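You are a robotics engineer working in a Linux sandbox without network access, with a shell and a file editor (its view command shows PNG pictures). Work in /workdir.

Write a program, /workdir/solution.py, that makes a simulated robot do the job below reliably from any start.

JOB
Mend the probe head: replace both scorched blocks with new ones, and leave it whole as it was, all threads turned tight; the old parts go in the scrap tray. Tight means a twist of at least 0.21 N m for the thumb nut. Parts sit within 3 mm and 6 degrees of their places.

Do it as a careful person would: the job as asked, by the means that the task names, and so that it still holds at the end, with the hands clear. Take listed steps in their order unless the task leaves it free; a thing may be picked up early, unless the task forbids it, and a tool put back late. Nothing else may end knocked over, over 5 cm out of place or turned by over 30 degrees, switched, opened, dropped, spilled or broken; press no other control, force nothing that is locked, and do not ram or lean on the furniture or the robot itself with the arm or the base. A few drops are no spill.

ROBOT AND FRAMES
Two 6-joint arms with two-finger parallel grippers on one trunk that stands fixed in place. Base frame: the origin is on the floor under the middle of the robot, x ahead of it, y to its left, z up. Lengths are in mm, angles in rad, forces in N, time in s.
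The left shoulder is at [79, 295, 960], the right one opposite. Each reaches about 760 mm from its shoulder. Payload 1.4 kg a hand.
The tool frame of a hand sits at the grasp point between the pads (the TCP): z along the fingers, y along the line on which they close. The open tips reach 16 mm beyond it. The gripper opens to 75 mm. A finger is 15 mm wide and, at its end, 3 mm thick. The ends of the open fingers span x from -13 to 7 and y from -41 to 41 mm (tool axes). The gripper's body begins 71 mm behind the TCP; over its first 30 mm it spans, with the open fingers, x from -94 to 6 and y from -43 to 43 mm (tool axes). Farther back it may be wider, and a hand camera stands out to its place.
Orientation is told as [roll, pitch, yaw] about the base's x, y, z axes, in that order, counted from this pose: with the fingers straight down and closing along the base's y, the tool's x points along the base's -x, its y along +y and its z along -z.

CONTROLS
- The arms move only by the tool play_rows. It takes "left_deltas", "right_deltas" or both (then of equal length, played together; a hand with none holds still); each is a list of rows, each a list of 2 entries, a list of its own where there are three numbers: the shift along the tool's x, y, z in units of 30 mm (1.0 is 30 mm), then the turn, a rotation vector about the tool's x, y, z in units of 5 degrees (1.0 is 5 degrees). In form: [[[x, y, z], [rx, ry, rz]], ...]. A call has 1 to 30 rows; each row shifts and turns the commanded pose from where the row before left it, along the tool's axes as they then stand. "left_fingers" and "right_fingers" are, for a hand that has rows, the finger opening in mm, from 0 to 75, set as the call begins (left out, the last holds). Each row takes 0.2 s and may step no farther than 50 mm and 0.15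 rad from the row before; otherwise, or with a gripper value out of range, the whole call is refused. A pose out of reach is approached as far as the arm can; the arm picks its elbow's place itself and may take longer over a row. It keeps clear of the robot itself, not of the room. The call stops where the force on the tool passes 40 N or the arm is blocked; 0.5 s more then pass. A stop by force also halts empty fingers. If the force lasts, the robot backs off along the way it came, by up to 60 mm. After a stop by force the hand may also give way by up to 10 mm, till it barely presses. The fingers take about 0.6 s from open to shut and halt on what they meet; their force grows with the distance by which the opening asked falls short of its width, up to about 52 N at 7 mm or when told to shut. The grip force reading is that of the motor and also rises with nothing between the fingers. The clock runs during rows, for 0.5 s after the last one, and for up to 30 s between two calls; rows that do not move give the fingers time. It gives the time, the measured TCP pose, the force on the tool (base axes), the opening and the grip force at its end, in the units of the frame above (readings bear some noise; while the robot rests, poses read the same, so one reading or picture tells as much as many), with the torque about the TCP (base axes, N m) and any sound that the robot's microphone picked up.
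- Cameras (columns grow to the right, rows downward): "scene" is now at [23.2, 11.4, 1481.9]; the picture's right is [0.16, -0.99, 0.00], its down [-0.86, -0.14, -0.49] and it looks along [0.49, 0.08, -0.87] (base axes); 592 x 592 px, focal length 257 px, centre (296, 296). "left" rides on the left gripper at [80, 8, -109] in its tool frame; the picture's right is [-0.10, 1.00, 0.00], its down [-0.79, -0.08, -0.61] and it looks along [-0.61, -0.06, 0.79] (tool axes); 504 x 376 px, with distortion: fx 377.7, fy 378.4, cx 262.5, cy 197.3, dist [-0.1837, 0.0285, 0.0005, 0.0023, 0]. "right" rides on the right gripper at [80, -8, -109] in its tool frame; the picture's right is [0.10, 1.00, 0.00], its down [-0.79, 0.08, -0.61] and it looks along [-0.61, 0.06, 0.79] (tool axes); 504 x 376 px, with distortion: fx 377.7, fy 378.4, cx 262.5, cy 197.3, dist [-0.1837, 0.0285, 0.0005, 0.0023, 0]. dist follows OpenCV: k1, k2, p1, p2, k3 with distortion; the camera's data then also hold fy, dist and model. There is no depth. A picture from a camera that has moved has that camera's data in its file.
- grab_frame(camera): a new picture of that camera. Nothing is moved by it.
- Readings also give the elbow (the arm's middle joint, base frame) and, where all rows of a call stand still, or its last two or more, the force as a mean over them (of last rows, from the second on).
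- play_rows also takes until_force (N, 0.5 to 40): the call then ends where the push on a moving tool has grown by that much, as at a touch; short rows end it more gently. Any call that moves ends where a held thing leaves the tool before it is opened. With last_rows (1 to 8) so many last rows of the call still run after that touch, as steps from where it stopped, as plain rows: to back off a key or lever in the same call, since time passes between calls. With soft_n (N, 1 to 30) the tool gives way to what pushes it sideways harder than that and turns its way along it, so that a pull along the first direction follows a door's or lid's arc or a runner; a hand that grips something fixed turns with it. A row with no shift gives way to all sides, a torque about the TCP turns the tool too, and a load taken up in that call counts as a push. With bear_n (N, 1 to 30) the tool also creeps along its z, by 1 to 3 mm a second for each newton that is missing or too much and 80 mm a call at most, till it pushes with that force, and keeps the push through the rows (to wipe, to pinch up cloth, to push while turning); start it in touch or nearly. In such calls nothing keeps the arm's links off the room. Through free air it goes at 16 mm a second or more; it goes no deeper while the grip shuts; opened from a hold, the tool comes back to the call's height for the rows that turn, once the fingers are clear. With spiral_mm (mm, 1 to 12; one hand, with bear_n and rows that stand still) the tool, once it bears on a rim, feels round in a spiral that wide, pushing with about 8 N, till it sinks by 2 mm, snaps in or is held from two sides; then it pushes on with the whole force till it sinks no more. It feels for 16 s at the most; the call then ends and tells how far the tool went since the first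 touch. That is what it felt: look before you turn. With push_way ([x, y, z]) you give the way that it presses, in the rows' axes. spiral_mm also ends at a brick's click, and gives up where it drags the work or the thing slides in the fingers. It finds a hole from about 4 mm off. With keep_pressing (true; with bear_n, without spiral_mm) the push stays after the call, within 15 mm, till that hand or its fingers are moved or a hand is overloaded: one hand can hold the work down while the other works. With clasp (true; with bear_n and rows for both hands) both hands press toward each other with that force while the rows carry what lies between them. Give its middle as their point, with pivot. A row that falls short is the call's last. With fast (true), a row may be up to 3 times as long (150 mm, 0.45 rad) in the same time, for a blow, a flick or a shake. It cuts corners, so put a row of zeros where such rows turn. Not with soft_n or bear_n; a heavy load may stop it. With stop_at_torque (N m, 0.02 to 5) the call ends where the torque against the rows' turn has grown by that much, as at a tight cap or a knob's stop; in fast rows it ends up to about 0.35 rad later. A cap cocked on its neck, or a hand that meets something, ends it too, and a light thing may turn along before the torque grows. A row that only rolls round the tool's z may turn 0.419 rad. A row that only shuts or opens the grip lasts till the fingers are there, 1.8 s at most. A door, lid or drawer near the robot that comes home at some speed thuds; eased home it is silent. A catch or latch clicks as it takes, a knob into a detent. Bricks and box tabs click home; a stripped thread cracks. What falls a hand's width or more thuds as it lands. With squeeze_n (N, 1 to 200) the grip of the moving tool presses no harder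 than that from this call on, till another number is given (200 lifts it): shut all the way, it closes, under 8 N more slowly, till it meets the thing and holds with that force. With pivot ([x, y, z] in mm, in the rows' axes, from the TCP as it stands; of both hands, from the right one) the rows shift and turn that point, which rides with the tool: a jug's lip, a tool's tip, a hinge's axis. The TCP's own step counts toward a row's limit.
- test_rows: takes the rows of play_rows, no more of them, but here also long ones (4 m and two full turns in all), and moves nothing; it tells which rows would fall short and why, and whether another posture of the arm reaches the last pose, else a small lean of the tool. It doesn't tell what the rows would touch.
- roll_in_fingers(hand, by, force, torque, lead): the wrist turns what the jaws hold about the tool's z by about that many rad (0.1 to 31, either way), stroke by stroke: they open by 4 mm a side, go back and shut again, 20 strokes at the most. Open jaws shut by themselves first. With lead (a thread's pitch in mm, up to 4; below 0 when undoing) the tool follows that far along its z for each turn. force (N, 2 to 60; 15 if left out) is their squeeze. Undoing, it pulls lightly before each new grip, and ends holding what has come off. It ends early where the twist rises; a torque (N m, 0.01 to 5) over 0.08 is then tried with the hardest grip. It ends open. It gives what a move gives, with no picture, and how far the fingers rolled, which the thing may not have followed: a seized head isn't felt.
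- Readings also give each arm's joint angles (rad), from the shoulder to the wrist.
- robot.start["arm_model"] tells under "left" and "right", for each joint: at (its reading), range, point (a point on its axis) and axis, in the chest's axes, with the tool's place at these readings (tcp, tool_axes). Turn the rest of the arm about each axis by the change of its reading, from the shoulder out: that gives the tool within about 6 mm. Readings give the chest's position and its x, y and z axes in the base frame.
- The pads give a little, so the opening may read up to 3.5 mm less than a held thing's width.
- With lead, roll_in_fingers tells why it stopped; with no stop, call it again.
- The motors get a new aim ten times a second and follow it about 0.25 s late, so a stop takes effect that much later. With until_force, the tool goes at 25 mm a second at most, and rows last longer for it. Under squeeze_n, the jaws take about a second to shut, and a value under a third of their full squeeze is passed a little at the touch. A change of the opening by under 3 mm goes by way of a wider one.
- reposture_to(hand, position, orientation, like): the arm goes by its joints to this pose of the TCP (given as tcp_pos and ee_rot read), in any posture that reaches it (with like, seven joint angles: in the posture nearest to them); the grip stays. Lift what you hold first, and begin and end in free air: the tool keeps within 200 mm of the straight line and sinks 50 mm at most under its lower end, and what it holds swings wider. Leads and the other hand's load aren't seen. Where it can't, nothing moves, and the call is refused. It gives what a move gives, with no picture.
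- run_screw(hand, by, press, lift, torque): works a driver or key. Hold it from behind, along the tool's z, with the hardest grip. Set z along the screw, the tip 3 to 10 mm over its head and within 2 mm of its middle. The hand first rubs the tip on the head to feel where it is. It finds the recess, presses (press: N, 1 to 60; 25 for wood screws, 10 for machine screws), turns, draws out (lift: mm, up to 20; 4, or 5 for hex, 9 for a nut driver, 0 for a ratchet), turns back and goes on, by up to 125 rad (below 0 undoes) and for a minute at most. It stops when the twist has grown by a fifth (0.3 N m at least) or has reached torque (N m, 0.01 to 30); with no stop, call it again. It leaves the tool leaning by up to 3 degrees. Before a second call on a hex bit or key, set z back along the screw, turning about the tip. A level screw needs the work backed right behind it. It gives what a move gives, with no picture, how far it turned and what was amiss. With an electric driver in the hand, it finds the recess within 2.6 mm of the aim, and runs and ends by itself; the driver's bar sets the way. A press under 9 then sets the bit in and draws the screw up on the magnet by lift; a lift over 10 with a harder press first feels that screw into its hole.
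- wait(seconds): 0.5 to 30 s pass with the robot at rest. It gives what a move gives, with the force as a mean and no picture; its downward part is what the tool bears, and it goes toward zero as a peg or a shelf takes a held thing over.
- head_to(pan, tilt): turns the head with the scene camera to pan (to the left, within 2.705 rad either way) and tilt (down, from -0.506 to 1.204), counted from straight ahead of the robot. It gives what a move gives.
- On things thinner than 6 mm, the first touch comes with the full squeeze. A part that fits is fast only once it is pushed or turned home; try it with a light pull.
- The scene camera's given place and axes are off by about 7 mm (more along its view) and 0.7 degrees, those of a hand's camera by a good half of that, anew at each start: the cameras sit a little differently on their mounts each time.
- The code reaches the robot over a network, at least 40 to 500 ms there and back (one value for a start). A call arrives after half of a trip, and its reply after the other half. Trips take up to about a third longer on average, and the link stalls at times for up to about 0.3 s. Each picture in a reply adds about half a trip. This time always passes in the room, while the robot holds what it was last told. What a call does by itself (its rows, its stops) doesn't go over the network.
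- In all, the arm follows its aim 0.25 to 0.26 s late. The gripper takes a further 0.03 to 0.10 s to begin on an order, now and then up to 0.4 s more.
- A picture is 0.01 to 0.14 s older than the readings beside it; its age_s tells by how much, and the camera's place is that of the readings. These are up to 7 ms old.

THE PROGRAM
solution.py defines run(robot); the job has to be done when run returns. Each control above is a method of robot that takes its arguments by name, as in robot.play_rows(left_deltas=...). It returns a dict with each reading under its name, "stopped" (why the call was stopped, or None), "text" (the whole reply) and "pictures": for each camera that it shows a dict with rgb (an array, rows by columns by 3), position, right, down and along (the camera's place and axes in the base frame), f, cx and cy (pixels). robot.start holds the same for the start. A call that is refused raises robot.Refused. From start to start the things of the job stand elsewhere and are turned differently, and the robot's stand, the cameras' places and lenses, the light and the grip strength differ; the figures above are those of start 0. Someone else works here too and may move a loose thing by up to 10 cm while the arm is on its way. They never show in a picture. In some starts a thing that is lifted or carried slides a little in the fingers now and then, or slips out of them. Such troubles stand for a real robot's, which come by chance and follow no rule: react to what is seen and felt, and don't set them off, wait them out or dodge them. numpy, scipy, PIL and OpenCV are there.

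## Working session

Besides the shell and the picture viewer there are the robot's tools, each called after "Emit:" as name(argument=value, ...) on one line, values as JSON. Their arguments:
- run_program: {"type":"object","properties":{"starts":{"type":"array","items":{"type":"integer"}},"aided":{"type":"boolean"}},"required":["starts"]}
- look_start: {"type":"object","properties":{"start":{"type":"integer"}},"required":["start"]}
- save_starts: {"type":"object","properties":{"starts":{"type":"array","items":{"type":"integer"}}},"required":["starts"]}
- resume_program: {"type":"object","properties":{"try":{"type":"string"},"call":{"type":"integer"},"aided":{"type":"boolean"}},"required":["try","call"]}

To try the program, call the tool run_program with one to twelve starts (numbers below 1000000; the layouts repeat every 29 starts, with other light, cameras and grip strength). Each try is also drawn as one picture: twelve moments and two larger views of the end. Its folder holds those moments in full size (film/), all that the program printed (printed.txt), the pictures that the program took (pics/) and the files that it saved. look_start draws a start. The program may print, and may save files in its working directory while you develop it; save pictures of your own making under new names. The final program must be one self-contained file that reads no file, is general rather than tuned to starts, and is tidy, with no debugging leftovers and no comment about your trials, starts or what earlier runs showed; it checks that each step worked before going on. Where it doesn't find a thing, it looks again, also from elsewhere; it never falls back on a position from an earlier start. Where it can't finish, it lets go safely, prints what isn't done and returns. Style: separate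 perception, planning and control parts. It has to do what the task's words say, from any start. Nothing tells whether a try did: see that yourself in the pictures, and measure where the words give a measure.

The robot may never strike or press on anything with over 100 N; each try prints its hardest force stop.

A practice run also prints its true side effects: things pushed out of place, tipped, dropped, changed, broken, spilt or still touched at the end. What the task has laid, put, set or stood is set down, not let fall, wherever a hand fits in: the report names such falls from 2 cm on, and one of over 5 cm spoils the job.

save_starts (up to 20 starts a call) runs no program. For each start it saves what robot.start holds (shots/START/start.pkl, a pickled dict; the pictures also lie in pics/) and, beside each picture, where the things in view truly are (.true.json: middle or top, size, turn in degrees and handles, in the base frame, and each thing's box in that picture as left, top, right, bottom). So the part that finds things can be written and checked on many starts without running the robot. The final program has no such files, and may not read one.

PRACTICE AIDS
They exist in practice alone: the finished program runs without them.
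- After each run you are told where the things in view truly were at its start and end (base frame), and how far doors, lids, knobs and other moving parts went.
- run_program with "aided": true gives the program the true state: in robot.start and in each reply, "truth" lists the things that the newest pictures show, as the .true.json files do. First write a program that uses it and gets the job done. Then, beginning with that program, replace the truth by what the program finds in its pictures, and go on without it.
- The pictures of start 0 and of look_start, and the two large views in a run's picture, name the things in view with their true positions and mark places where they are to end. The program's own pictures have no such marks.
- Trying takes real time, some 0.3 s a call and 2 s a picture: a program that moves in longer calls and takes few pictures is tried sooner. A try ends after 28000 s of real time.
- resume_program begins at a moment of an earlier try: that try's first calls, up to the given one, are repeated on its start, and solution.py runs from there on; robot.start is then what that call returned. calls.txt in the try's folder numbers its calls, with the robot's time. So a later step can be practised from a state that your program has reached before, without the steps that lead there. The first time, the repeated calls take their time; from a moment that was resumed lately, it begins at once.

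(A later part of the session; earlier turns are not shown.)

```bash
cd /workdir; cat src/j_handling.py
```

```text
# =============================================================================
# Control, part 3: handling the parts
# Targets are given as functions that tell poses and their costs, since each look may change them.
# =============================================================================

FITTING_TILTS = TILTS[np.abs(TILTS) < 30 * DEG]


class Handler(Looker):
    """Picks parts up, puts them down, and fits them to the head."""

    def pick(self, part, targets, models=None, **limits):
        """Takes a part with a grip that suits one of the targets. Gives the arm, or None if there is no such grip."""
        looked = []

        def is_in_view(grip):
            return bool(looked) and looked[-1].side == grip.side and near_each_other(looked[-1].tool, grip.tool)

        def effort(grip):
            return self.effort(grip.side, grip.tool) + (0 if is_in_view(grip) else 0.8 * len(looked))

        for _ in range(7):
            grip = best_hop(models or self.models, self.scene, part, targets(), effort, **limits)
            if grip is None:
                return None
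            arm = self.arms[grip.side]
            if not arm.calibrated:
                self.calibrate(arm)
            elif is_in_view(grip):
                self.take(arm, part, grip)
                return arm
            else:
                self.travel(arm, standoff(grip.tool, 36), grip.opening)
                self.make_sure_of(arm, part)
                looked.append(grip)
        raise Trouble(f"no grip on the {part.name} could be settled on")

    def make_sure_of(self, arm, part):
        view = self.look(arm, part)
        if part.state == "fitted":
            if not view.fixed:
                raise Trouble("the camera does not find the head under the hand")
        elif not self.see_part(arm, part, view):
            part.state = "lost"
            raise Trouble(f"the {part.name} is no longer where it was")

    def take(self, arm, part, grip):
        """From just above a part: goes down round it, grips it and lifts it clear."""
        depth = apply(part.place, part.form.corners)[:, 2].max() - apply(grip.tool, TIP_CORNERS)[:, 2].min()
        above = shifted(grip.tool, UP * (depth + 2))
        self.check(arm, arm.move(above, fingers=grip.opening))
        arm.settle(above, 1.4, 3.0, 1.0 * DEG)
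        stop = arm.nudge(UP * (grip.tool[2, 3] - arm.height() - 0.5), 9, until_force=14)
        if stop or arm.height() > grip.tool[2, 3] + 4:
            raise Trouble(f"the fingers met something on their way down to the {part.name}")
        arm.settle(grip.tool, 1.8, 0.9, 1.3 * DEG)
        arm.set_fingers(0)
        if not grip.width - 4.5 < arm.opening() < grip.width + (12 if grip.stretched else 2.5):
            found = arm.opening()
            arm.set_fingers(grip.opening)
            raise Trouble(f"the fingers closed to {found:.0f} mm, which is not the {part.name}")
        height = 24 if part.state == "fitted" else 18
        part.place = grip.tool @ grip.hold
        arm.load_up(part, grip.width)
        self.check(arm, arm.nudge(UP * height, 8))
        if arm.lag()[2] > 7:
            raise Trouble(f"the {part.name} does not come up")

    def fetch(self, part, targets, models=None, tilts=FITTING_TILTS):
        """Takes a part with a grip that suits one of the targets, by way of the bench if need be."""
        for _ in range(3):
            arm = self.pick(part, targets, models, straight_only=True, tilts=tilts)
            if arm:
                return arm
            spots = partial(relay_spots, models or self.models, self.scene, part, targets(), tilts)
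            arm = self.pick(part, spots)
            if arm is None:
                break
            self.set_aside(arm, spots)
        raise Trouble(f"no hand can take the {part.name} to its place")

    def look_with_load(self, arm):
        """A view that also renews how the held part sits in the fingers."""
        view = self.look(arm)
        hold, slid = fit_held(view, arm.load.form, arm.grasp)
        if hold is not None:
            arm.hold, arm.grasp = hold, hold if slid else arm.grasp
        return view

    def target_for(self, arm, places, costs):
        """The best of the poses for a hand's load, or None."""
        return best_target(arm.model, self.scene, arm.load, arm.grasp, arm.width, (places, costs), leeway=True)[0]

    def sink(self, arm, drop=0.0, limit=12):
        """Lowers the hand by a drop, and on in short steps until it has stopped following and presses lightly."""
        if drop > 0.5:
            self.check(arm, arm.nudge(-UP * drop, 8))
        heights = [np.inf, np.inf, arm.height()]
        while len(heights) < limit + 3 and heights[-3] - heights[-1] > 2 and arm.lag()[2] > -7:
            self.check(arm, arm.nudge(-UP * 2.5))
            heights.append(arm.height())

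    def let_go(self, arm, state, place):
        """Eases off what the hand presses on, opens the fingers and rises."""
        arm.unload(state, place)
        arm.glide(shifted(arm.command, UP * 3)[None])
        arm.set_fingers(arm.opening() + 9)
        self.check(arm, arm.nudge(UP * 30, 12))

    def put_down(self, arm, targets, hover, confirm):
        """Sets the held part down on the best of the targets. From a look at it, confirm gives its pose or None."""
        part, barred = arm.load, []
        for _ in range(8):
            places, costs = targets()
            fresh = np.ones(len(places), bool)
            for other in barred:
                fresh &= np.linalg.norm(places[:, :3, 3] - other[:3, 3], axis=1) > 20
            place = self.target_for(arm, places[fresh], costs[fresh])
            if place is None:
                break
            try:
                self.travel(arm, shifted(place, UP * hover) @ inverse(arm.hold))
            except NoWay:
                barred.append(place)
                continue
            place = confirm(self.look_with_load(arm), place)
            if place is not None:
                tool = place @ inverse(arm.hold)
                self.check(arm, arm.move(shifted(tool, UP * 7), 12))
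                self.sink(arm, arm.height() - tool[2, 3], 6)
                return self.let_go(arm, "loose", shifted(place, difference(arm.load_place(), place)[:3] * [1, 1, 0]))
        raise Trouble(f"there is no place to set the {part.name} down")

    def set_aside(self, arm, spots=None):
        """Sets the held part down on the bare bench."""
        form, scene = arm.load.form, self.scene

        def confirm(view, place):
            others = Shape().add(form.shape, arm.load_place()).add(scene.obstacles())
            if is_bare(view, apply(on_bench(place), ring(*form.size[:2] + 10, 0, 6)), others):
                return place
            scene.kept_free.add(Shape().box(10, 10, 0, 10), on_bench(place))
            return None

        self.put_down(arm, spots or partial(aside_spots, self.models, scene, arm.load), 18, confirm)

    def move_aside(self, part):
        """Takes a part from where it lies to the bare bench."""
        arm = self.pick(part, partial(aside_spots, self.models, self.scene, part))
        if arm is None:
            raise Trouble(f"no hand can take the {part.name}")
        self.set_aside(arm)

    def scrap(self, block):
        """Sets an old block down in the scrap tray."""
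        scene, spots = self.scene, partial(self.scene.scrap_spots, block)

        def confirm(view, place):
            before = scene.trays["red"]
            if not self.see_tray("red", view):
                self.set_aside(arm)
                self.search_tray("red")
                raise Trouble("the scrap tray was no longer where it had been")
            moved = scene.trays["red"] @ inverse(before) @ place
            return self.target_for(arm, moved[None], np.zeros(1)) if near_each_other(moved, place, 12) else None

        arm = self.fetch(block, spots, tilts=TILTS)
        self.put_down(arm, spots, TRAY_SIZES["red"][2] + 6, confirm)
        self.make_sure_of(arm, block)

    def align(self, arm, seat):
        """Holds the part just short of entering its seat, by what the camera shows of the part and of the head."""
        form = arm.load.form
        self.travel(arm, shifted(seat, UP * form.hover) @ inverse(arm.hold))
        for _ in range(2):
            if not self.look_with_load(arm).fixed:
                raise Trouble("the camera does not find the head under the hand")
            tool = shifted(seat, UP * (form.rim + 4)) @ inverse(arm.hold)
            drop = arm.height() - tool[2, 3]
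            if drop > 6:
                arm.settle(shifted(tool, UP * drop), 1.5, 4.0, 1.0 * DEG)
                self.check(arm, arm.nudge(UP * (tool[2, 3] - arm.height()), 10))
            arm.settle(tool, 0.7, 2.5, 0.5 * DEG)

    def circle_round(self, arm, radius, swing):
        """Leads the command out and back along a spiral, swinging it to and fro about the upright."""
        shares = np.linspace(0, 1, 25)[1:]
        angles, sizes = 6 * math.pi * shares, np.minimum(0.4 + 0.75 * shares, 4.2 * (1 - shares))
        changes = np.zeros((len(shares), 6))
        changes[:, 0], changes[:, 1] = radius * sizes * np.cos(angles), radius * sizes * np.sin(angles)
        changes[:, 5] = swing * sizes * np.sin(1.7 * angles)
        self.check(arm, arm.play(corrected(np.tile(arm.command, (len(changes), 1, 1)), changes)))

    def feel_in(self, arm, seat):
        """Lowers the aligned part onto its seat, feeling round where it catches. Tells whether it got there."""
        form = arm.load.form
        depth = seat[2, 3] + min(2.5, form.rim / 2)
        self.sink(arm, arm.load_place()[2, 3] - seat[2, 3] - form.rim)
        for radius in (3.0, 4.5, 6.0):
            if arm.load_place()[2, 3] < depth:
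                break
            self.check(arm, arm.nudge([*0.7 * (seat - arm.load_place())[:2, 3], 3.0]))
            self.circle_round(arm, radius, 0 if form.round else radius * 8 / form.size[0] * DEG)
            self.sink(arm)
        return arm.load_place()[2, 3] < depth

    def lift_off(self, arm, seat):
        self.check(arm, arm.nudge(UP * (seat[2, 3] + arm.load.form.hover - arm.load_place()[2, 3] - arm.lag()[2]), 8))

    def fit(self, part, seats):
        """Puts a block or the plate on one of the seats."""
        targets = np.array(seats), np.zeros(len(seats))
        arm = self.fetch(part, lambda: targets)
        for _ in range(4):
            seat = self.target_for(arm, *targets)
            if seat is None:
                raise Trouble(f"the {part.name} sits too far askew in the fingers")
            self.align(arm, seat)
            if self.feel_in(arm, seat):
                part.seat = seat
                self.let_go(arm, "fitted", seat)
                return self.check_seat(arm, part)
            self.lift_off(arm, seat)
        raise Trouble(f"the {part.name} does not go in")

    def check_seat(self, arm, part):
        """Looks at a part that has just been fitted, from elsewhere too if it doesn't seem to be in its seat."""
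        further = (view for _, view in self.views_of(part.seat[:3, 3], 200, 2, part))
        rises = (self.rise_over(part.seat, part, view) for view in itertools.chain([self.look(arm, part)], further))
        part.secure = any(rise is not None and rise < 2.0 for rise in rises)
        if not part.secure:
            part.state = "lost"
            raise Trouble(f"the {part.name} is not in its seat")

    def come_clear(self, arm):
        """After trouble: lets go of what isn't a load, or of a load that is stuck, and rises."""
        if arm.load and not arm.holds():
            arm.unload("lost")
        if not arm.load and arm.opening() > 5 and arm.reading("grasp_force") > 10:
            arm.set_fingers(arm.opening() + 10)
        if Space(arm.model, self.scene, arm.opening(), arm.load, arm.hold).gaps(arm.where()[None], True)[0] < 15:
            stop = arm.nudge(UP * (25 - arm.lag()[2]), 8, until_force=25)
            if arm.load and (stop or arm.lag()[2] > 7):
                arm.nudge(-UP * (arm.lag()[2] + 3))
                self.let_go(arm, "lost", None)
```

```bash
cd /workdir; cat src/k_nuts.py src/l_job.py
```

```text
# =============================================================================
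# Control, part 4: the thumb nuts
# =============================================================================

STROKE_GRIP, LEAD = 20.0, PITCH / (2 * math.pi)
SEATING_TORQUE, WANTED_TORQUE, LEAST_TORQUE = 0.15, 0.38, 0.29


class Fitter(Handler):
    """Turns the thumb nuts, stroke by stroke about their studs."""

    def ready_strokes(self, nut):
        strokes = plan_strokes(self.models, self.scene, nut)
        if strokes is None:
            raise Trouble(f"no hand can turn the {nut.name}")
        arm = self.arms[strokes.side]
        self.calibrate(arm)
        return arm, plan_strokes([arm.model], self.scene, nut) or strokes

    def swing(self, arm, strokes, bottom, start, end, fingers, offset=np.eye(4), **options):
        """Sets the fingers, then turns the hand about a nut from one yaw to another. Shut, they follow the thread."""
        turns = np.linspace(0, end - start, 2 + int(abs(end - start) / (3 * DEG)))[1:]
        rises = turns * LEAD * (fingers != STROKE_OPENING)
        way = strokes.tool(bottom + np.outer(rises, UP), start + turns) @ offset
        return arm.follow(way, angle=0.36, pause=1, fingers=fingers, fast=True, **options)

    def stroke(self, arm, strokes, nut, start, end, **options):
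        """Grips the nut and turns it. Tells whether the torque ended that."""
        stop = self.swing(arm, strokes, nut.place[:3, 3], start, end, STROKE_GRIP, **options)
        if arm.opening() < 24:
            raise Trouble(f"the fingers have lost the {nut.name}")
        self.check(arm, stop if stop and "torque" not in stop else None)
        self.set_rise(nut, nut.place[2, 3] - nut.seat[2, 3] + LEAD * (strokes.yaw(arm.where()) - start))
        return bool(stop)

    def swing_back(self, arm, strokes, nut, end):
        self.check(arm, self.swing(arm, strokes, nut.place[:3, 3], strokes.yaw(arm.where()), end, STROKE_OPENING))
        arm.anchor()

    @staticmethod
    def set_rise(nut, rise):
        nut.place = shifted(nut.seat, UP * np.clip(rise, 0, THREAD_TOP + 0.5 - NUT_SEAT))

    def see_nut(self, arm, nut):
        """Looks how far above its seat the nut is. Its reckoned height stands unless that is clearly another."""
        reckoned = nut.place[2, 3] - nut.seat[2, 3]
        rise = nut_rise(self.look(arm, nut), nut.seat, reckoned)
        if rise is not None and abs(rise - reckoned) > 1.6:
            self.set_rise(nut, rise)
        return rise

    def straddle(self, arm, strokes, nut, yaws):
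        """Looks at the nut from each of the yaws, and goes down round it at the last."""
        seen = False
        for yaw in yaws:
            self.travel(arm, standoff(strokes.tool(nut.place[:3, 3], yaw), 24), STROKE_OPENING)
            seen |= self.see_nut(arm, nut) is not None
        if not seen:
            nut.state = "lost"
            raise Trouble(f"the {nut.name} is not on its stud")
        tool = strokes.tool(nut.place[:3, 3], yaws[-1])
        self.check(arm, arm.move(shifted(tool, UP * 14), 16))
        arm.settle(shifted(tool, UP * 14), 2.0, 4.0, 1.5 * DEG)
        self.check(arm, arm.nudge(UP * (tool[2, 3] - arm.height()), 9, until_force=14))

    def comes_up(self, arm):
        """Pulls lightly at the gripped nut. If it holds, the pull is taken back."""
        start, command = arm.height(), arm.command
        for pull, least in ((5.5 - min(0.0, arm.lag()[2] + 1), 1.3), (6.5, 5.5)):
            stop = arm.nudge(UP * pull, 8)
            if stop or arm.height() - start < least:
                arm.glide(command[None], 8)
                return False
        return True

    def unscrew(self, nut):
        """Turns a nut off its stud and stands it on the bench."""
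        arm, strokes = self.ready_strokes(nut)
        low, high = strokes.low, strokes.high
        self.straddle(arm, strokes, nut, (high, (low + high) / 2, low))
        nut.secure = False
        for count in range(1, math.ceil(13 * 2 * math.pi / (high - low))):
            self.stroke(arm, strokes, nut, low, high)
            if nut.place[2, 3] > self.scene.head[2, 3] + THREAD_TOP - 1.3 * PITCH:
                hold = inverse(arm.where()) @ nut.place
                if self.comes_up(arm):
                    nut.place = arm.where() @ hold
                    arm.load_up(nut, nut.form.size[0])
                    self.check(arm, arm.set_fingers(0))
                    return self.set_aside(arm)
            self.swing_back(arm, strokes, nut, low)
            if count % 4 == 0:
                self.see_nut(arm, nut)
        raise Trouble(f"the {nut.name} does not come off")

    def screw_on(self, nut):
        """Puts a nut on its stud unless it is there already, runs it down and turns it tight."""
        arm, strokes = self.ready_strokes(nut)
        if nut.state == "fitted":
            self.straddle(arm, strokes, nut, (strokes.low, strokes.high))
        else:
            self.put_on(arm, strokes, nut)
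        self.run_down(arm, strokes, nut)
        self.tighten(arm, strokes, nut)

    def put_on(self, arm, strokes, nut):
        """Sets the nut on its stud and turns it by a stroke, until a light pull shows that the thread has caught."""
        top = THREAD_TOP - NUT_SEAT
        start, seats = nut.seat[:3, 3] + UP * top, planar(nut.seat[:3, 3], np.arange(0, 360, 15) * DEG)
        self.fetch(nut, lambda: (seats, np.zeros(len(seats))), [arm.model], [strokes.tilt])
        for _ in range(5):
            first = strokes.tool(start, strokes.high)
            seat = upright(start, yaw_of(first @ arm.hold))
            self.align(arm, seat)
            if not self.feel_in(arm, seat):
                self.lift_off(arm, seat)
                continue
            pressed = np.r_[start[:2], arm.load_place()[2, 3] - 2.5]
            self.swing(arm, strokes, pressed, strokes.high, strokes.low, None, inverse(first) @ seat @ inverse(arm.hold))
            self.check(arm)
            if not self.comes_up(arm):
                arm.unload("fitted")
                self.set_rise(nut, top - LEAD * (strokes.high - strokes.low))
                return self.swing_back(arm, strokes, nut, strokes.high)
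            self.check(arm)
        raise Trouble(f"the {nut.name} does not catch its thread")

    def run_down(self, arm, strokes, nut):
        """Turns the nut until it meets the plate. One that runs hard before that is taken off again."""
        stops = 0
        for count in range(1, math.ceil(13 * 2 * math.pi / (strokes.high - strokes.low))):
            stopped = self.stroke(arm, strokes, nut, strokes.high, strokes.low, stop_at_torque=SEATING_TORQUE)
            stops = stops + 1 if stopped else 0
            self.swing_back(arm, strokes, nut, strokes.high)
            if stopped or count % 4 == 1:
                rise = self.see_nut(arm, nut)
                if stopped and (nut.place[2, 3] - nut.seat[2, 3] if rise is None else rise) < 1.6:
                    return self.set_rise(nut, 0)
            if stops == 4:
                self.unscrew(nut)
                break
        raise Trouble(f"the {nut.name} does not come down on the plate")

    def tighten(self, arm, strokes, nut):
        """Turns on in small steps until the twist, beyond what the open hand reads, is well over the one asked."""
        stud, twist = nut.seat[:3, 3], 0.0
        for attempt in range(6):
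            yaw = strokes.high - (10 + 7 * attempt) * DEG
            self.swing_back(arm, strokes, nut, strokes.high)
            self.swing_back(arm, strokes, nut, yaw)
            idle = arm.reading("torque")[2]
            arm.set_fingers(0)
            for step in np.arange(1, 13) * 3 * DEG:
                self.check(arm, arm.move(strokes.tool(stud, yaw - step)))
                twist = max(twist, arm.reading("torque")[2] - idle)
                if twist > WANTED_TORQUE:
                    break
            arm.set_fingers(STROKE_OPENING)
            if twist > (LEAST_TORQUE if attempt else WANTED_TORQUE):
                break
        self.check(arm, arm.nudge(UP * 26, 12))
        rise = self.see_nut(arm, nut)
        nut.secure = twist > LEAST_TORQUE and rise is not None and rise < 1.6
        if not nut.secure:
            raise Trouble(f"the {nut.name} is not down and tight")
# =============================================================================
# The job
# =============================================================================

# A step is given up once it has been taken this often; a failure counts twice.
TRIES_PER_STEP = 10


class Job(Fitter):
    """Works out from the state of the parts which step comes next, and takes it."""

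    def __init__(self, robot):
        super().__init__(robot)
        self.plate, self.blocks_known = None, False

    def take_stock(self):
        self.survey()
        scene = self.scene

        def fitted(name, kind, x, height):
            scene.parts.append(Part(name, kind, scene.seat(x, height), scene.seat(x, height)))
            return scene.parts[-1]

        for end, x in zip(("left", "right"), STUD_X):
            fitted(f"{end} thumb nut", "nut", x, NUT_SEAT)
        for number, x in enumerate(SOCKET_X, 1):
            fitted(f"block from socket {number}", "new", x, BLOCK_SEAT).secure = False
        self.plate = fitted("guard plate", "plate", 0, PLATE_SEAT)
        grip = best_hop(self.models, scene, self.plate, scene.bench_spots(self.plate))
        if grip:
            scene.kept_free = Shape().add(Shape().box(PLATE_SIZE[0] + 20, PLATE_SIZE[1] + 50, 0, 10), grip.target)

    def remove_plate(self):
        self.scene.kept_free = Shape()
        self.move_aside(self.plate)

    def sort_blocks(self):
        """Tells the scorched blocks in the open head from the sound ones."""
        scene, kinds = self.scene, {}
        blocks = scene.those("new", "fitted")
        for _, view in self.views_of(scene.head[:3, 3] + UP * 30, 210, 4):
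            for block in blocks if view.fixed else ():
                kinds[block] = kind_of_block(view, block.seat, scene.obstacles(block)) or kinds.get(block)
            if Counter(kinds.values()) == {"old": 2, "new": len(blocks) - 2}:
                for block in blocks:
                    block.kind, block.secure = kinds[block], True
                self.blocks_known = True
                return
        raise Trouble("the two scorched blocks can't be told from the others")

    def find_spares(self):
        scene = self.scene
        for _, view in self.views_round(scene.trays.get("green", scene.head)[:3, 3]):
            self.see_tray("green", view)
            for fit in self.unknown_parts("new", view):
                if scene.tray_at(fit.place[:3, 3]) == "green" or fit.support > 0.6:
                    number = len(scene.those("new")) - 1
                    scene.parts.append(Part(f"spare block {number}", "new", fit.place))
            if len(scene.those("new", "loose")) >= len(scene.empty_sockets()):
                return
        raise Trouble("not enough spare blocks are to be found")

    def fit_spare(self, spare):
        self.fit(spare, [seat @ upright([0, 0, 0], yaw) for seat in self.scene.empty_sockets() for yaw in (0, math.pi)])

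    def is_mended(self):
        return self.blocks_known and len(self.scene.those("new", "fitted")) == len(SOCKET_X)

    def steps(self):
        """The steps that can be taken now, by name, the most pressing first."""
        if self.plate is None:
            yield "find the probe head and the trays", self.take_stock
            return
        scene, plate = self.scene, self.plate
        for arm in self.arms.values():
            if arm.load:
                yield f"set the {arm.load.name} down", partial(self.set_aside, arm)
                return
        for colour in sorted(TRAYS.keys() - scene.trays.keys()):
            yield f"find the {colour} tray", partial(self.search_tray, colour)
        for part in scene.parts:
            if part.state == "lost":
                yield f"find the {part.name}", partial(self.search, part)
            elif part.state == "loose" and part.kind != "old" and not part.stands_free():
                yield f"stand the {part.name} on the bench", partial(self.move_aside, part)
        for block in scene.those("old", "fitted", "loose") if "red" in scene.trays else ():
            yield f"scrap the {block.name}", partial(self.scrap, block)
        if self.is_mended():
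            if plate.state == "loose":
                yield "put the guard plate back", partial(self.fit, plate, [plate.seat])
            for nut in scene.those("nut", "fitted", "loose"):
                if plate.state == "fitted" and not nut.secure:
                    yield f"screw the {nut.name} on tight", partial(self.screw_on, nut)
        elif plate.state == "fitted":
            for nut in scene.those("nut", "fitted"):
                yield f"unscrew the {nut.name}", partial(self.unscrew, nut)
            if not scene.those("nut", "fitted"):
                yield "take the guard plate off", self.remove_plate
        elif not self.blocks_known:
            yield "find the scorched blocks", self.sort_blocks
        elif scene.empty_sockets():
            if len(scene.those("new", "loose", "lost")) < len(scene.empty_sockets()):
                yield "find the spare blocks", self.find_spares
            for spare in sorted(scene.those("new", "loose"), key=lambda part: np.linalg.norm(part.place[:2, 3])):
                yield f"fit the {spare.name}", partial(self.fit_spare, spare)

    def not_done(self):
        if self.plate is None:
            return ["the whole job"]
        scene = self.scene
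        checks = {"the scorched blocks replaced": self.is_mended(),
                  "the old blocks in the scrap tray": len(scene.those("old", "scrapped")) == 2,
                  "the guard plate in its seat": self.plate.state == "fitted"}
        checks.update({f"the {nut.name} tight": nut.secure for nut in scene.those("nut")})
        return [name for name, done in checks.items() if not done]

    def attempt(self, name, action):
        """Takes a step, and gets the hands clear if it goes wrong. Tells whether it worked."""
        try:
            action()
            return True
        except Trouble as trouble:
            print(f"Could not {name}: {trouble}.")
        for arm in self.arms.values():
            if self.plate and not arm.parked:
                try:
                    self.come_clear(arm)
                except Trouble as trouble:
                    print(f"Could not get the {arm.side} hand clear: {trouble}.")
        return False

    def lay_down(self, arm):
        """The last resort for a load with no free spot: lowers it where it is until it rests, and lets go."""
        self.sink(arm, limit=80)
        self.let_go(arm, "lost", None)

    def work(self):
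        taken = Counter()
        while True:
            name, action = next(((name, action) for name, action in self.steps() if taken[name] < TRIES_PER_STEP),
                                (None, None))
            if name is None:
                break
            taken[name] += 1 if self.attempt(name, action) else 2
        for arm in self.arms.values():
            if arm.load:
                self.attempt(f"lay the {arm.load.name} down", partial(self.lay_down, arm))
            if self.plate:
                self.attempt(f"park the {arm.side} arm", partial(self.park, arm))
        missing = self.not_done()
        print("Not done: " + "; ".join(missing) + "." if missing else "The probe head is mended.")


def run(robot):
    Job(robot).work()
```

```bash
cd /workdir; cat src/i_looking.py src/g_grasps.py
```

```text
# =============================================================================
# Control, part 2: going places and looking
# =============================================================================


class Looker:
    """The two arms and the head camera, with what they have found out about the bench."""

    def __init__(self, robot):
        self.link = Link(robot)
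        self.arms = {side: Arm(self.link, side) for side in ("left", "right")}
        self.models = [arm.model for arm in self.arms.values()]
        self.scene = None

    def draw_in(self, arm, swing=PARK_SWING):
        """Parks an arm before anything is known: straight back toward its shoulder, then round."""
        outward = arm.where()[:2, 3] - arm.model.linkage.shoulder[:2]
        now = math.atan2(outward[1], outward[0]) * math.copysign(1, arm.model.linkage.shoulder[1])
        back, parked = park_pose(arm.model, now), park_pose(arm.model, swing)
        way = np.concatenate([sweep(arm.model, arm.where(), back), sweep(arm.model, back, parked)])
        self.check(arm, arm.follow(way))
        arm.parked = swing == PARK_SWING

    def park(self, arm):
        if not arm.parked:
            self.go(arm, park_pose(arm.model))
            arm.parked = True

    def travel(self, arm, goal, fingers=None):
        for other in self.arms.values():
            if other is not arm:
                self.park(other)
        self.go(arm, goal, fingers)

    def go(self, arm, goal, fingers=None):
        space = Space(arm.model, self.scene, max(arm.opening(), fingers or 0), arm.load, arm.hold)
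        way = space.route(arm.where(), goal)
        if way is None:
            way = space.route_by(arm.where(), park_pose(arm.model), goal)
        if way is None:
            raise NoWay(f"there is no free way for the {arm.side} hand")
        self.check(arm, arm.follow(way, step=26 if arm.load else 36, fingers=fingers))

    def check(self, arm, stop=None):
        """Raises trouble if the load is gone or the last move was stopped."""
        if arm.load and not arm.holds():
            raise Trouble(f"the {arm.unload('lost').name} slipped out of the fingers")
        if stop:
            raise Trouble(f"the {arm.side} hand was stopped: {stop}")

    def overview(self, pan, tilt=1.0):
        """A view of the head camera, with the robot's own mount masked."""
        self.link.call("head_to", pan=float(pan), tilt=float(tilt))
        picture = self.link.picture("scene")
        view = View(picture, picture.given_pose)
        mask = np.zeros(picture.hidden.shape, np.uint8)
        cv2.fillPoly(mask, [view.pixels(ring(170, 830, 897) + [80, 0, 0])[0].astype(np.int32)], 1)
        picture.hidden = mask > 0
        return view

    def survey(self):
        """Finds the head, the trays, the leaflet and the bare bench, with the arms in two places if need be."""
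        unread = []
        for swing, pan in ((PARK_SWING, 0.0), (-45 * DEG, 0.0), (-45 * DEG, -0.7), (-45 * DEG, 0.7),
                           (PARK_SWING, -0.7), (PARK_SWING, 0.7)):
            for arm in self.arms.values():
                self.draw_in(arm, swing)
            unread.append(self.overview(pan))
            head = None if self.scene else find_head(unread[-1])
            if head is not None:
                self.scene = Scene(head)
            while self.scene and unread:
                self.read_overview(unread.pop())
            if self.scene and len(self.scene.trays) == 2 and self.scene.leaflet is not None:
                break
        for arm in self.arms.values():
            if not arm.parked:
                self.draw_in(arm)
        if self.scene is None:
            raise Trouble("the probe head is not to be seen")

    def read_overview(self, view):
        scene = self.scene
        scene.bench.add(view)
        for colour in sorted(TRAYS.keys() - scene.trays.keys()):
            fit = find_tray(view, colour, scene.head[:3, 3])
            if fit:
                scene.trays[colour] = on_bench(fit.place)
        if scene.leaflet is None:
            scene.leaflet = find_leaflet(view, scene.head)

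    def look(self, arm, without=None):
        """A view of the camera of a hand in free air. Where it shows the head, the hand learns its true pose by it."""
        picture, scene = arm.picture(), self.scene
        self.check(arm)
        shape = scene.landmark(without)
        if arm.load:
            shape.add(arm.load.form.shape, inverse(scene.head) @ arm.load_place(), only_hiding=True)
        hint = None if arm.calibrated else find_head(View(picture, arm.camera()))
        found = arm.locate(picture, shape, scene.head, hint)
        arm.anchor()
        if found:
            arm.learn(*found)
        tool = found[0] if found else arm.where()
        return View(picture, tool @ inverse(arm.tool_in_camera), tool, bool(found))

    def effort(self, side, tools):
        """A small cost for the way that a hand has to go."""
        arm = self.arms[side]
        joints = arm.model.linkage.solve(tools)[0]
        return 0.25 * np.abs(joints - arm.joints()).max(axis=-1) + 0.3 * arm.parked

    def view_pose(self, models, point, distance, unlike):
        """The best arm and pose from which to see a point, turned away from some earlier poses."""
        choices = []
        for model in models:
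            tools, costs = viewpoints(model, self.scene, point, distance)
            for other in unlike:
                costs = costs + np.maximum(1.6 - np.linalg.norm(tools[:, :3, :3] - other[:3, :3], axis=(1, 2)), 0) * 2
            costs = costs + self.effort(model.side, tools)
            choices.append((costs.min(), model.side, tools[costs.argmin()]))
        cost, side, tool = min(choices, key=lambda choice: choice[0])
        if not np.isfinite(cost):
            raise NoWay("no hand can get a view of that place")
        return self.arms[side], tool

    def calibrate(self, arm):
        """Lets a hand find itself by two pictures of the head, before it first goes near anything."""
        seen, fixes = [], 0
        while not arm.calibrated:
            if len(seen) == 5:
                raise Trouble(f"the {arm.side} camera does not find the head")
            point = self.scene.head[:3, 3] + UP * 30
            seen.append(self.view_pose([arm.model], point, 230 if fixes else 290, seen)[1])
            self.travel(arm, seen[-1], FULL_OPENING)
            fixes += self.look(arm).fixed
            arm.calibrated = fixes == 2

    def views_of(self, point, distance, count=3, without=None):
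        """Goes and looks at a point from one side after another. Gives each view with its arm."""
        seen = []
        for _ in range(count):
            try:
                arm = self.view_pose(self.models, point, distance, seen)[0]
                self.calibrate(arm)
                seen.append(self.view_pose([arm.model], point, distance, seen)[1])
                self.travel(arm, seen[-1], FULL_OPENING)
            except NoWay:
                continue
            yield arm, self.look(arm, without)

    def views_round(self, point, without=None, radius=120):
        """Views of a point, and then of the places round it."""
        middle = np.r_[point[:2], BENCH_Z + 15]
        yield from self.views_of(middle, 260, 2, without)
        for offset in circle(radius, sides=6):
            yield from self.views_of(middle + np.r_[offset, 0], 280, 1, without)

    def see_tray(self, colour, view):
        """Renews a tray's pose from a view. Tells whether the view shows it."""
        place = self.scene.trays.get(colour)
        fit = None if place is None else fit_tray(view, colour, place)
        if fit is None or fit.support < 0.75:
            moved = find_tray(view, colour, self.scene.head[:3, 3])
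            fit = moved if fit is None or (moved and moved.support > fit.support + 0.1) else fit
        if fit:
            self.scene.move_tray(colour, fit.place)
        return bool(fit)

    def search_tray(self, colour):
        """Looks for a tray round the place where it last was, or else round the head."""
        scene = self.scene
        views = self.views_round(scene.trays.get(colour, scene.head)[:3, 3], None, 120 if colour in scene.trays else 240)
        if not any(self.see_tray(colour, view) for _, view in views):
            raise Trouble(f"the {colour} tray is not to be found")

    def unknown_parts(self, kind, view, without=None, tipped=False):
        """Fits of the parts of a kind that a view shows, apart from those known to be there."""
        scene = self.scene
        known = [part.place[:2, 3] for part in scene.those(kind, "fitted", "loose", "scrapped") if part is not without]
        return [fit for fit in find_resting(view, FORMS[kind], scene.floor_at, scene.obstacles(without), tipped)
                if all(np.linalg.norm(fit.place[:2, 3] - point) > 15 for point in known)]

    def stray(self, part, view):
        """The fit of a part like this one that a view shows in any pose, nearest to its last place; or None."""
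        return min(self.unknown_parts(part.kind, view, part, tipped=True), default=None,
                   key=lambda fit: np.linalg.norm(fit.place[:2, 3] - part.place[:2, 3]))

    def see_part(self, arm, part, view):
        """Renews the pose of a loose part, also if it has been moved. Tells whether it is seen."""
        scene = self.scene
        if scene.tray_at(part.place[:3, 3]):
            self.see_tray(scene.tray_at(part.place[:3, 3]), view)
        fit = fit_resting(view, part.form, part.place, scene.obstacles(part)) or self.stray(part, view)
        if fit:
            scene.lay(part, fit.place)
            arm.learn_height(float(np.clip(-fit.rise, -6, 6)))
        return bool(fit)

    def rise_over(self, seat, part, view):
        """How far above a seat a view shows a part, or None if it isn't there."""
        if not view.fixed:
            return None
        if part.kind == "nut":
            return nut_rise(view, seat, THREAD_TOP - NUT_SEAT)
        return seat_rise(view, part.form, seat, self.scene.obstacles(part))

    def sighting(self, part, view):
        """The pose in which a view shows a lost part, or None."""
        for colour in TRAYS:
            self.see_tray(colour, view)
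        for seat in self.scene.open_seats(part):
            rise = self.rise_over(seat, part, view)
            if rise is not None:
                return shifted(seat, UP * max(rise, 0))
        fit = self.stray(part, view) or fit_resting(view, part.form, self.scene.standing(part.place),
                                                    self.scene.obstacles(part))
        return fit and fit.place

    def search(self, part):
        """Looks for a part round the place where it last was, until two views agree on how it lies."""
        for _, view in self.views_round(part.place[:3, 3]):
            sightings = [self.sighting(part, view)]
            if sightings[0] is None:
                continue
            for _, closer in self.views_of(apply(sightings[0], part.form.middle), 190):
                place = self.sighting(part, closer)
                if place is None:
                    continue
                if any(part.form.alike(place, earlier) for earlier in sightings):
                    return self.scene.found(part, place)
                sightings.append(place)
        raise Trouble(f"the {part.name} is not to be found")
# =============================================================================
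# Planning, part 3: grips, strokes and places to look from
# =============================================================================

TIP_CORNERS = np.array([[5.5, 0, 17.5], [-4, 0, 17.5], [-8.5, 0, 14.8]])
STROKE_OPENING = 41.0


def grip_pose(point, yaw, tilt):
    """The hand with its pads over a point, and the lowest corner of its tips as high as that point."""
    axes = hand_pose(np.zeros(3), yaw, tilt)[..., :3, :3]
    lowest = (axes[..., 2, :] @ TIP_CORNERS.T).min(axis=-1)
    return poses(point - rotate(axes, PAD) * [1, 1, 0] - lowest[..., None] * UP, axes)


def hold_in(tool, part):
    """A part's pose in the tool's frame. If it is round from above, its x is taken the way that the fingers lean."""
    place = part.place
    if part.is_round_from_above():
        ahead, top = np.cross(tool[:3, 1], UP), UP * np.sign(place[2, 2])
        ahead *= -1 if ahead @ tool[:3, 2] < -1e-6 else 1
        place = pose(place[:3, 3], np.column_stack([ahead, np.cross(top, ahead), top]))
    return inverse(tool) @ place


class Grip:
    """A pose of one hand round a part: the width that it will hold, and how far it opens on the way there.

    A stretched grip is askew or short of the part's middle, and only good for bringing it nearer.
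    """

    def __init__(self, side, tool, part, width, opening, cost, stretched):
        self.side, self.tool, self.hold = side, tool, hold_in(tool, part)
        self.width, self.opening, self.cost, self.stretched = width, opening, cost, stretched
        self.target = None


def grip_choices(part):
    """Each way to take hold of a part as it lies: the tips' points, the yaws, the width, the stretch and a cost."""
    form, place = part.form, part.place
    middle = apply(place, form.middle)
    underside = middle[2] - np.abs(place[2, :3]) @ form.size / 2
    if part.is_round_from_above():
        sides = [(np.arange(0, 360, 15) * DEG, form.size[0])]
    else:
        sides = [(math.atan2(place[1, axis], place[0, axis]) + np.array([-90, 90]) * DEG, form.size[axis])
                 for axis in form.grip_axes if abs(place[2, axis]) < 0.4]
    loose_block = part.kind in ("old", "new") and part.state == "loose" and part.stands_free()
    stretches = list(itertools.product((0, 12, 24, 36, 45), (0, 6))) if loose_block else [(0, 0)]
    for (rank, lift), (yaws, width), (skew, short) in itertools.product(enumerate(form.tip_heights), sides, stretches):
        yaws = np.unique(np.add.outer(yaws, [-skew * DEG, skew * DEG]))
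        points = np.r_[middle[:2], underside + lift] - short * spins(UP, yaws)[:, :, 0]
        yield points, yaws, width, (skew * DEG, short), 0.4 * rank + skew / 10 + short / 3


def grips(model, scene, part, tilts=TILTS):
    """The grips that one arm can take on a part, the best first."""
    found = []
    for points, yaws, width, (skew, short), extra in grip_choices(part):
        tools = grip_pose(points[:, None], yaws[:, None], np.array(tilts)).reshape(-1, 4, 4)
        for play, narrow in ((12.0, 0.0), (6.0, 0.7)):
            opening = width + play + 20 * math.sin(skew)
            costs = Space(model, scene, opening, part).costs(tools) + extra + narrow
            found += [Grip(model.side, tool, part, width, opening, cost, bool(skew or short))
                      for tool, cost in zip(tools[np.isfinite(costs)], costs[np.isfinite(costs)])]
            tools = tools[~np.isfinite(costs)]
    return sorted(found, key=lambda grip: grip.cost)


def from_above(places, hold):
    """At which of the poses of a held part the hand would come from above."""
    return places[:, 2, :3] @ hold[2, :3] < -math.cos(TILTS.max() + 3 * DEG)


def best_target(model, scene, part, hold, width, targets, leeway=False):
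    """The best of the targets (poses and their costs) for a held part, with its cost; None if none will do.

    A grip is planned without leeway, so that it still gets there with leeway if it turns out a little different.
    """
    places, costs = (values[from_above(targets[0], hold)] for values in targets)
    space = Space(model, scene, width + (5 if leeway else 8), part)
    for first in range(0, len(places), 400):
        batch = slice(first, first + 400)
        tools = shifted(places[batch] @ inverse(hold), UP * 2.5 * leeway)
        totals = space.costs(tools, least_room=LEAST_ROOM / 2 if leeway else LEAST_ROOM) + costs[batch]
        if np.isfinite(totals).any():
            return places[batch][totals.argmin()], totals.min()
    return None, np.inf


def best_hop(models, scene, part, targets, effort=None, straight_only=False, tilts=TILTS):
    """The best grip that takes a part to one of the targets, or None. Effort: a further cost for each grip."""
    choices = [(grip.cost + (effort(grip) if effort else 0), grip, model) for model in models
               for grip in grips(model, scene, part, tilts)
               if from_above(targets[0], grip.hold).any() and not (straight_only and grip.stretched)]
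    best, best_cost = None, np.inf
    for cost, grip, model in sorted(choices, key=lambda choice: choice[0])[:60]:
        if cost + targets[1].min() > best_cost - 0.2:
            break
        grip.target, extra = best_target(model, scene, part, grip.hold, grip.width, targets)
        if cost + extra < best_cost:
            best, best_cost = grip, cost + extra
    return best


def aside_spots(models, scene, part):
    """Spots on the bench for a part. One that has tipped over is stood up, or else laid so that the next grip can."""
    places, costs = scene.bench_spots(part)
    if lean_of(part.place) < TIPPED:
        return places, costs
    rest = part.form.resting(spins([0, 1, 0], 90 * DEG) if part.place[2, 2] < -0.9 else part.place[:3, :3])
    lying, tilt = places[:3000] @ rest, lean_of(rest) / 2
    tips, yaws = places[:3000, :3, 3] + UP * 3.5, np.arctan2(-lying[:, 1, 2], -lying[:, 0, 2])
    onward = np.min([Space(model, scene, 45, part).costs(tools) for model in models
                     for tools in (grip_pose(tips, yaws, tilt), grip_pose(tips, yaws + math.pi, -tilt))], axis=0)
    places, costs = np.concatenate([places, lying]), np.r_[costs, costs[:3000] + onward + 5]
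    return ranked(places[np.isfinite(costs)], costs[np.isfinite(costs)])


def relay_spots(models, scene, part, targets, tilts):
    """Spots on the bench from which an arm can take a part on to one of the targets."""
    places, costs = (values[:3000] for values in scene.bench_spots(part))
    for target in targets[0][::max(1, len(targets[0]) // 12)]:
        arrived = Part(part.name, part.kind, target, target)
        choices = [(grip, model) for model in models for grip in grips(model, scene, arrived, tilts)]
        if choices and len(places):
            grip, model = min(choices, key=lambda choice: choice[0].cost)
            space, tool = Space(model, scene, grip.opening + 10, part), inverse(grip.hold)
            turns = (0,) if part.kind == "plate" else (0, math.pi)
            costs = costs + np.min([space.costs(places @ upright([0, 0, 0], yaw) @ tool) for yaw in turns], axis=0)
            return ranked(places[np.isfinite(costs)], costs[np.isfinite(costs)])
    return places[:0], costs[:0]


class Strokes:
    """How one arm turns a nut: with this tilt, between two yaws."""

    def __init__(self, side, tilt, low, high):
        self.side, self.tilt, self.low, self.high = side, tilt, low, high

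    def tool(self, nut_bottom, yaw):
        return grip_pose(nut_bottom + UP * NUT_HUB, yaw, self.tilt)

    def yaw(self, tool):
        middle = (self.low + self.high) / 2
        return middle + wrap(math.atan2(-tool[0, 1], tool[1, 1]) - middle)


def plan_strokes(models, scene, nut):
    """The arm and tilt that give the longest strokes on a nut's stud, or None."""
    best, best_score = None, -np.inf
    for model in models:
        space = Space(model, scene, STROKE_OPENING, nut)
        toward = nut.seat[:3, 3] - model.linkage.shoulder
        yaws = math.atan2(toward[1], toward[0]) + np.arange(-135, 136, 3) * DEG
        for tilt in np.arange(0, 41, 5) * DEG:
            costs = space.costs(Strokes(model.side, tilt, 0, 0).tool(nut.seat[:3, 3], yaws), 30)
            for steps in (60, 50, 40, 30, 20):
                worst = np.lib.stride_tricks.sliding_window_view(costs, steps + 1).max(axis=1)
                score = 2 * math.log(steps) - worst.min() - 0.6 * tilt
                if score > best_score:
                    first = worst.argmin()
                    best, best_score = Strokes(model.side, tilt, yaws[first], yaws[first + steps]), score
    return best


def viewpoints(model, scene, point, distance):
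    """Poses from which the hand's camera sees a point above the fingers, and their costs."""
    eye, sight = np.array([80.0, 0.0, -109.0]), unit(np.array([-0.45, 0.0, 0.89]))
    yaws, tilts = (grid.ravel() for grid in np.meshgrid(np.arange(0, 360, 15), [-25, -12, 0, 12, 24, 36]))
    axes = hand_pose(np.zeros(3), yaws * DEG, tilts * DEG)[:, :3, :3]
    tools = poses(point - axes @ (eye + sight * distance), axes)
    space = Space(model, scene, FULL_OPENING)
    costs = space.costs(tools, 0) + 4 * (1 + (axes @ sight)[:, 2]) + np.maximum(45 - space.gaps(tools), 0) / 15
    screen = Shape().add(MOUNT)
    if scene.leaflet is not None:
        screen.add(LEAFLET, scene.leaflet, only_hiding=True)
    hidden = [screen.hides(apply(tool, eye), point[None])[0] for tool in tools]
    return tools, np.where(hidden, np.inf, costs)


def standoff(tool, distance):
    """The pose from which the hand looks at what it is about to grip."""
    return shifted(tool, unit(UP - 0.6 * tool[:3, 2]) * distance)
```

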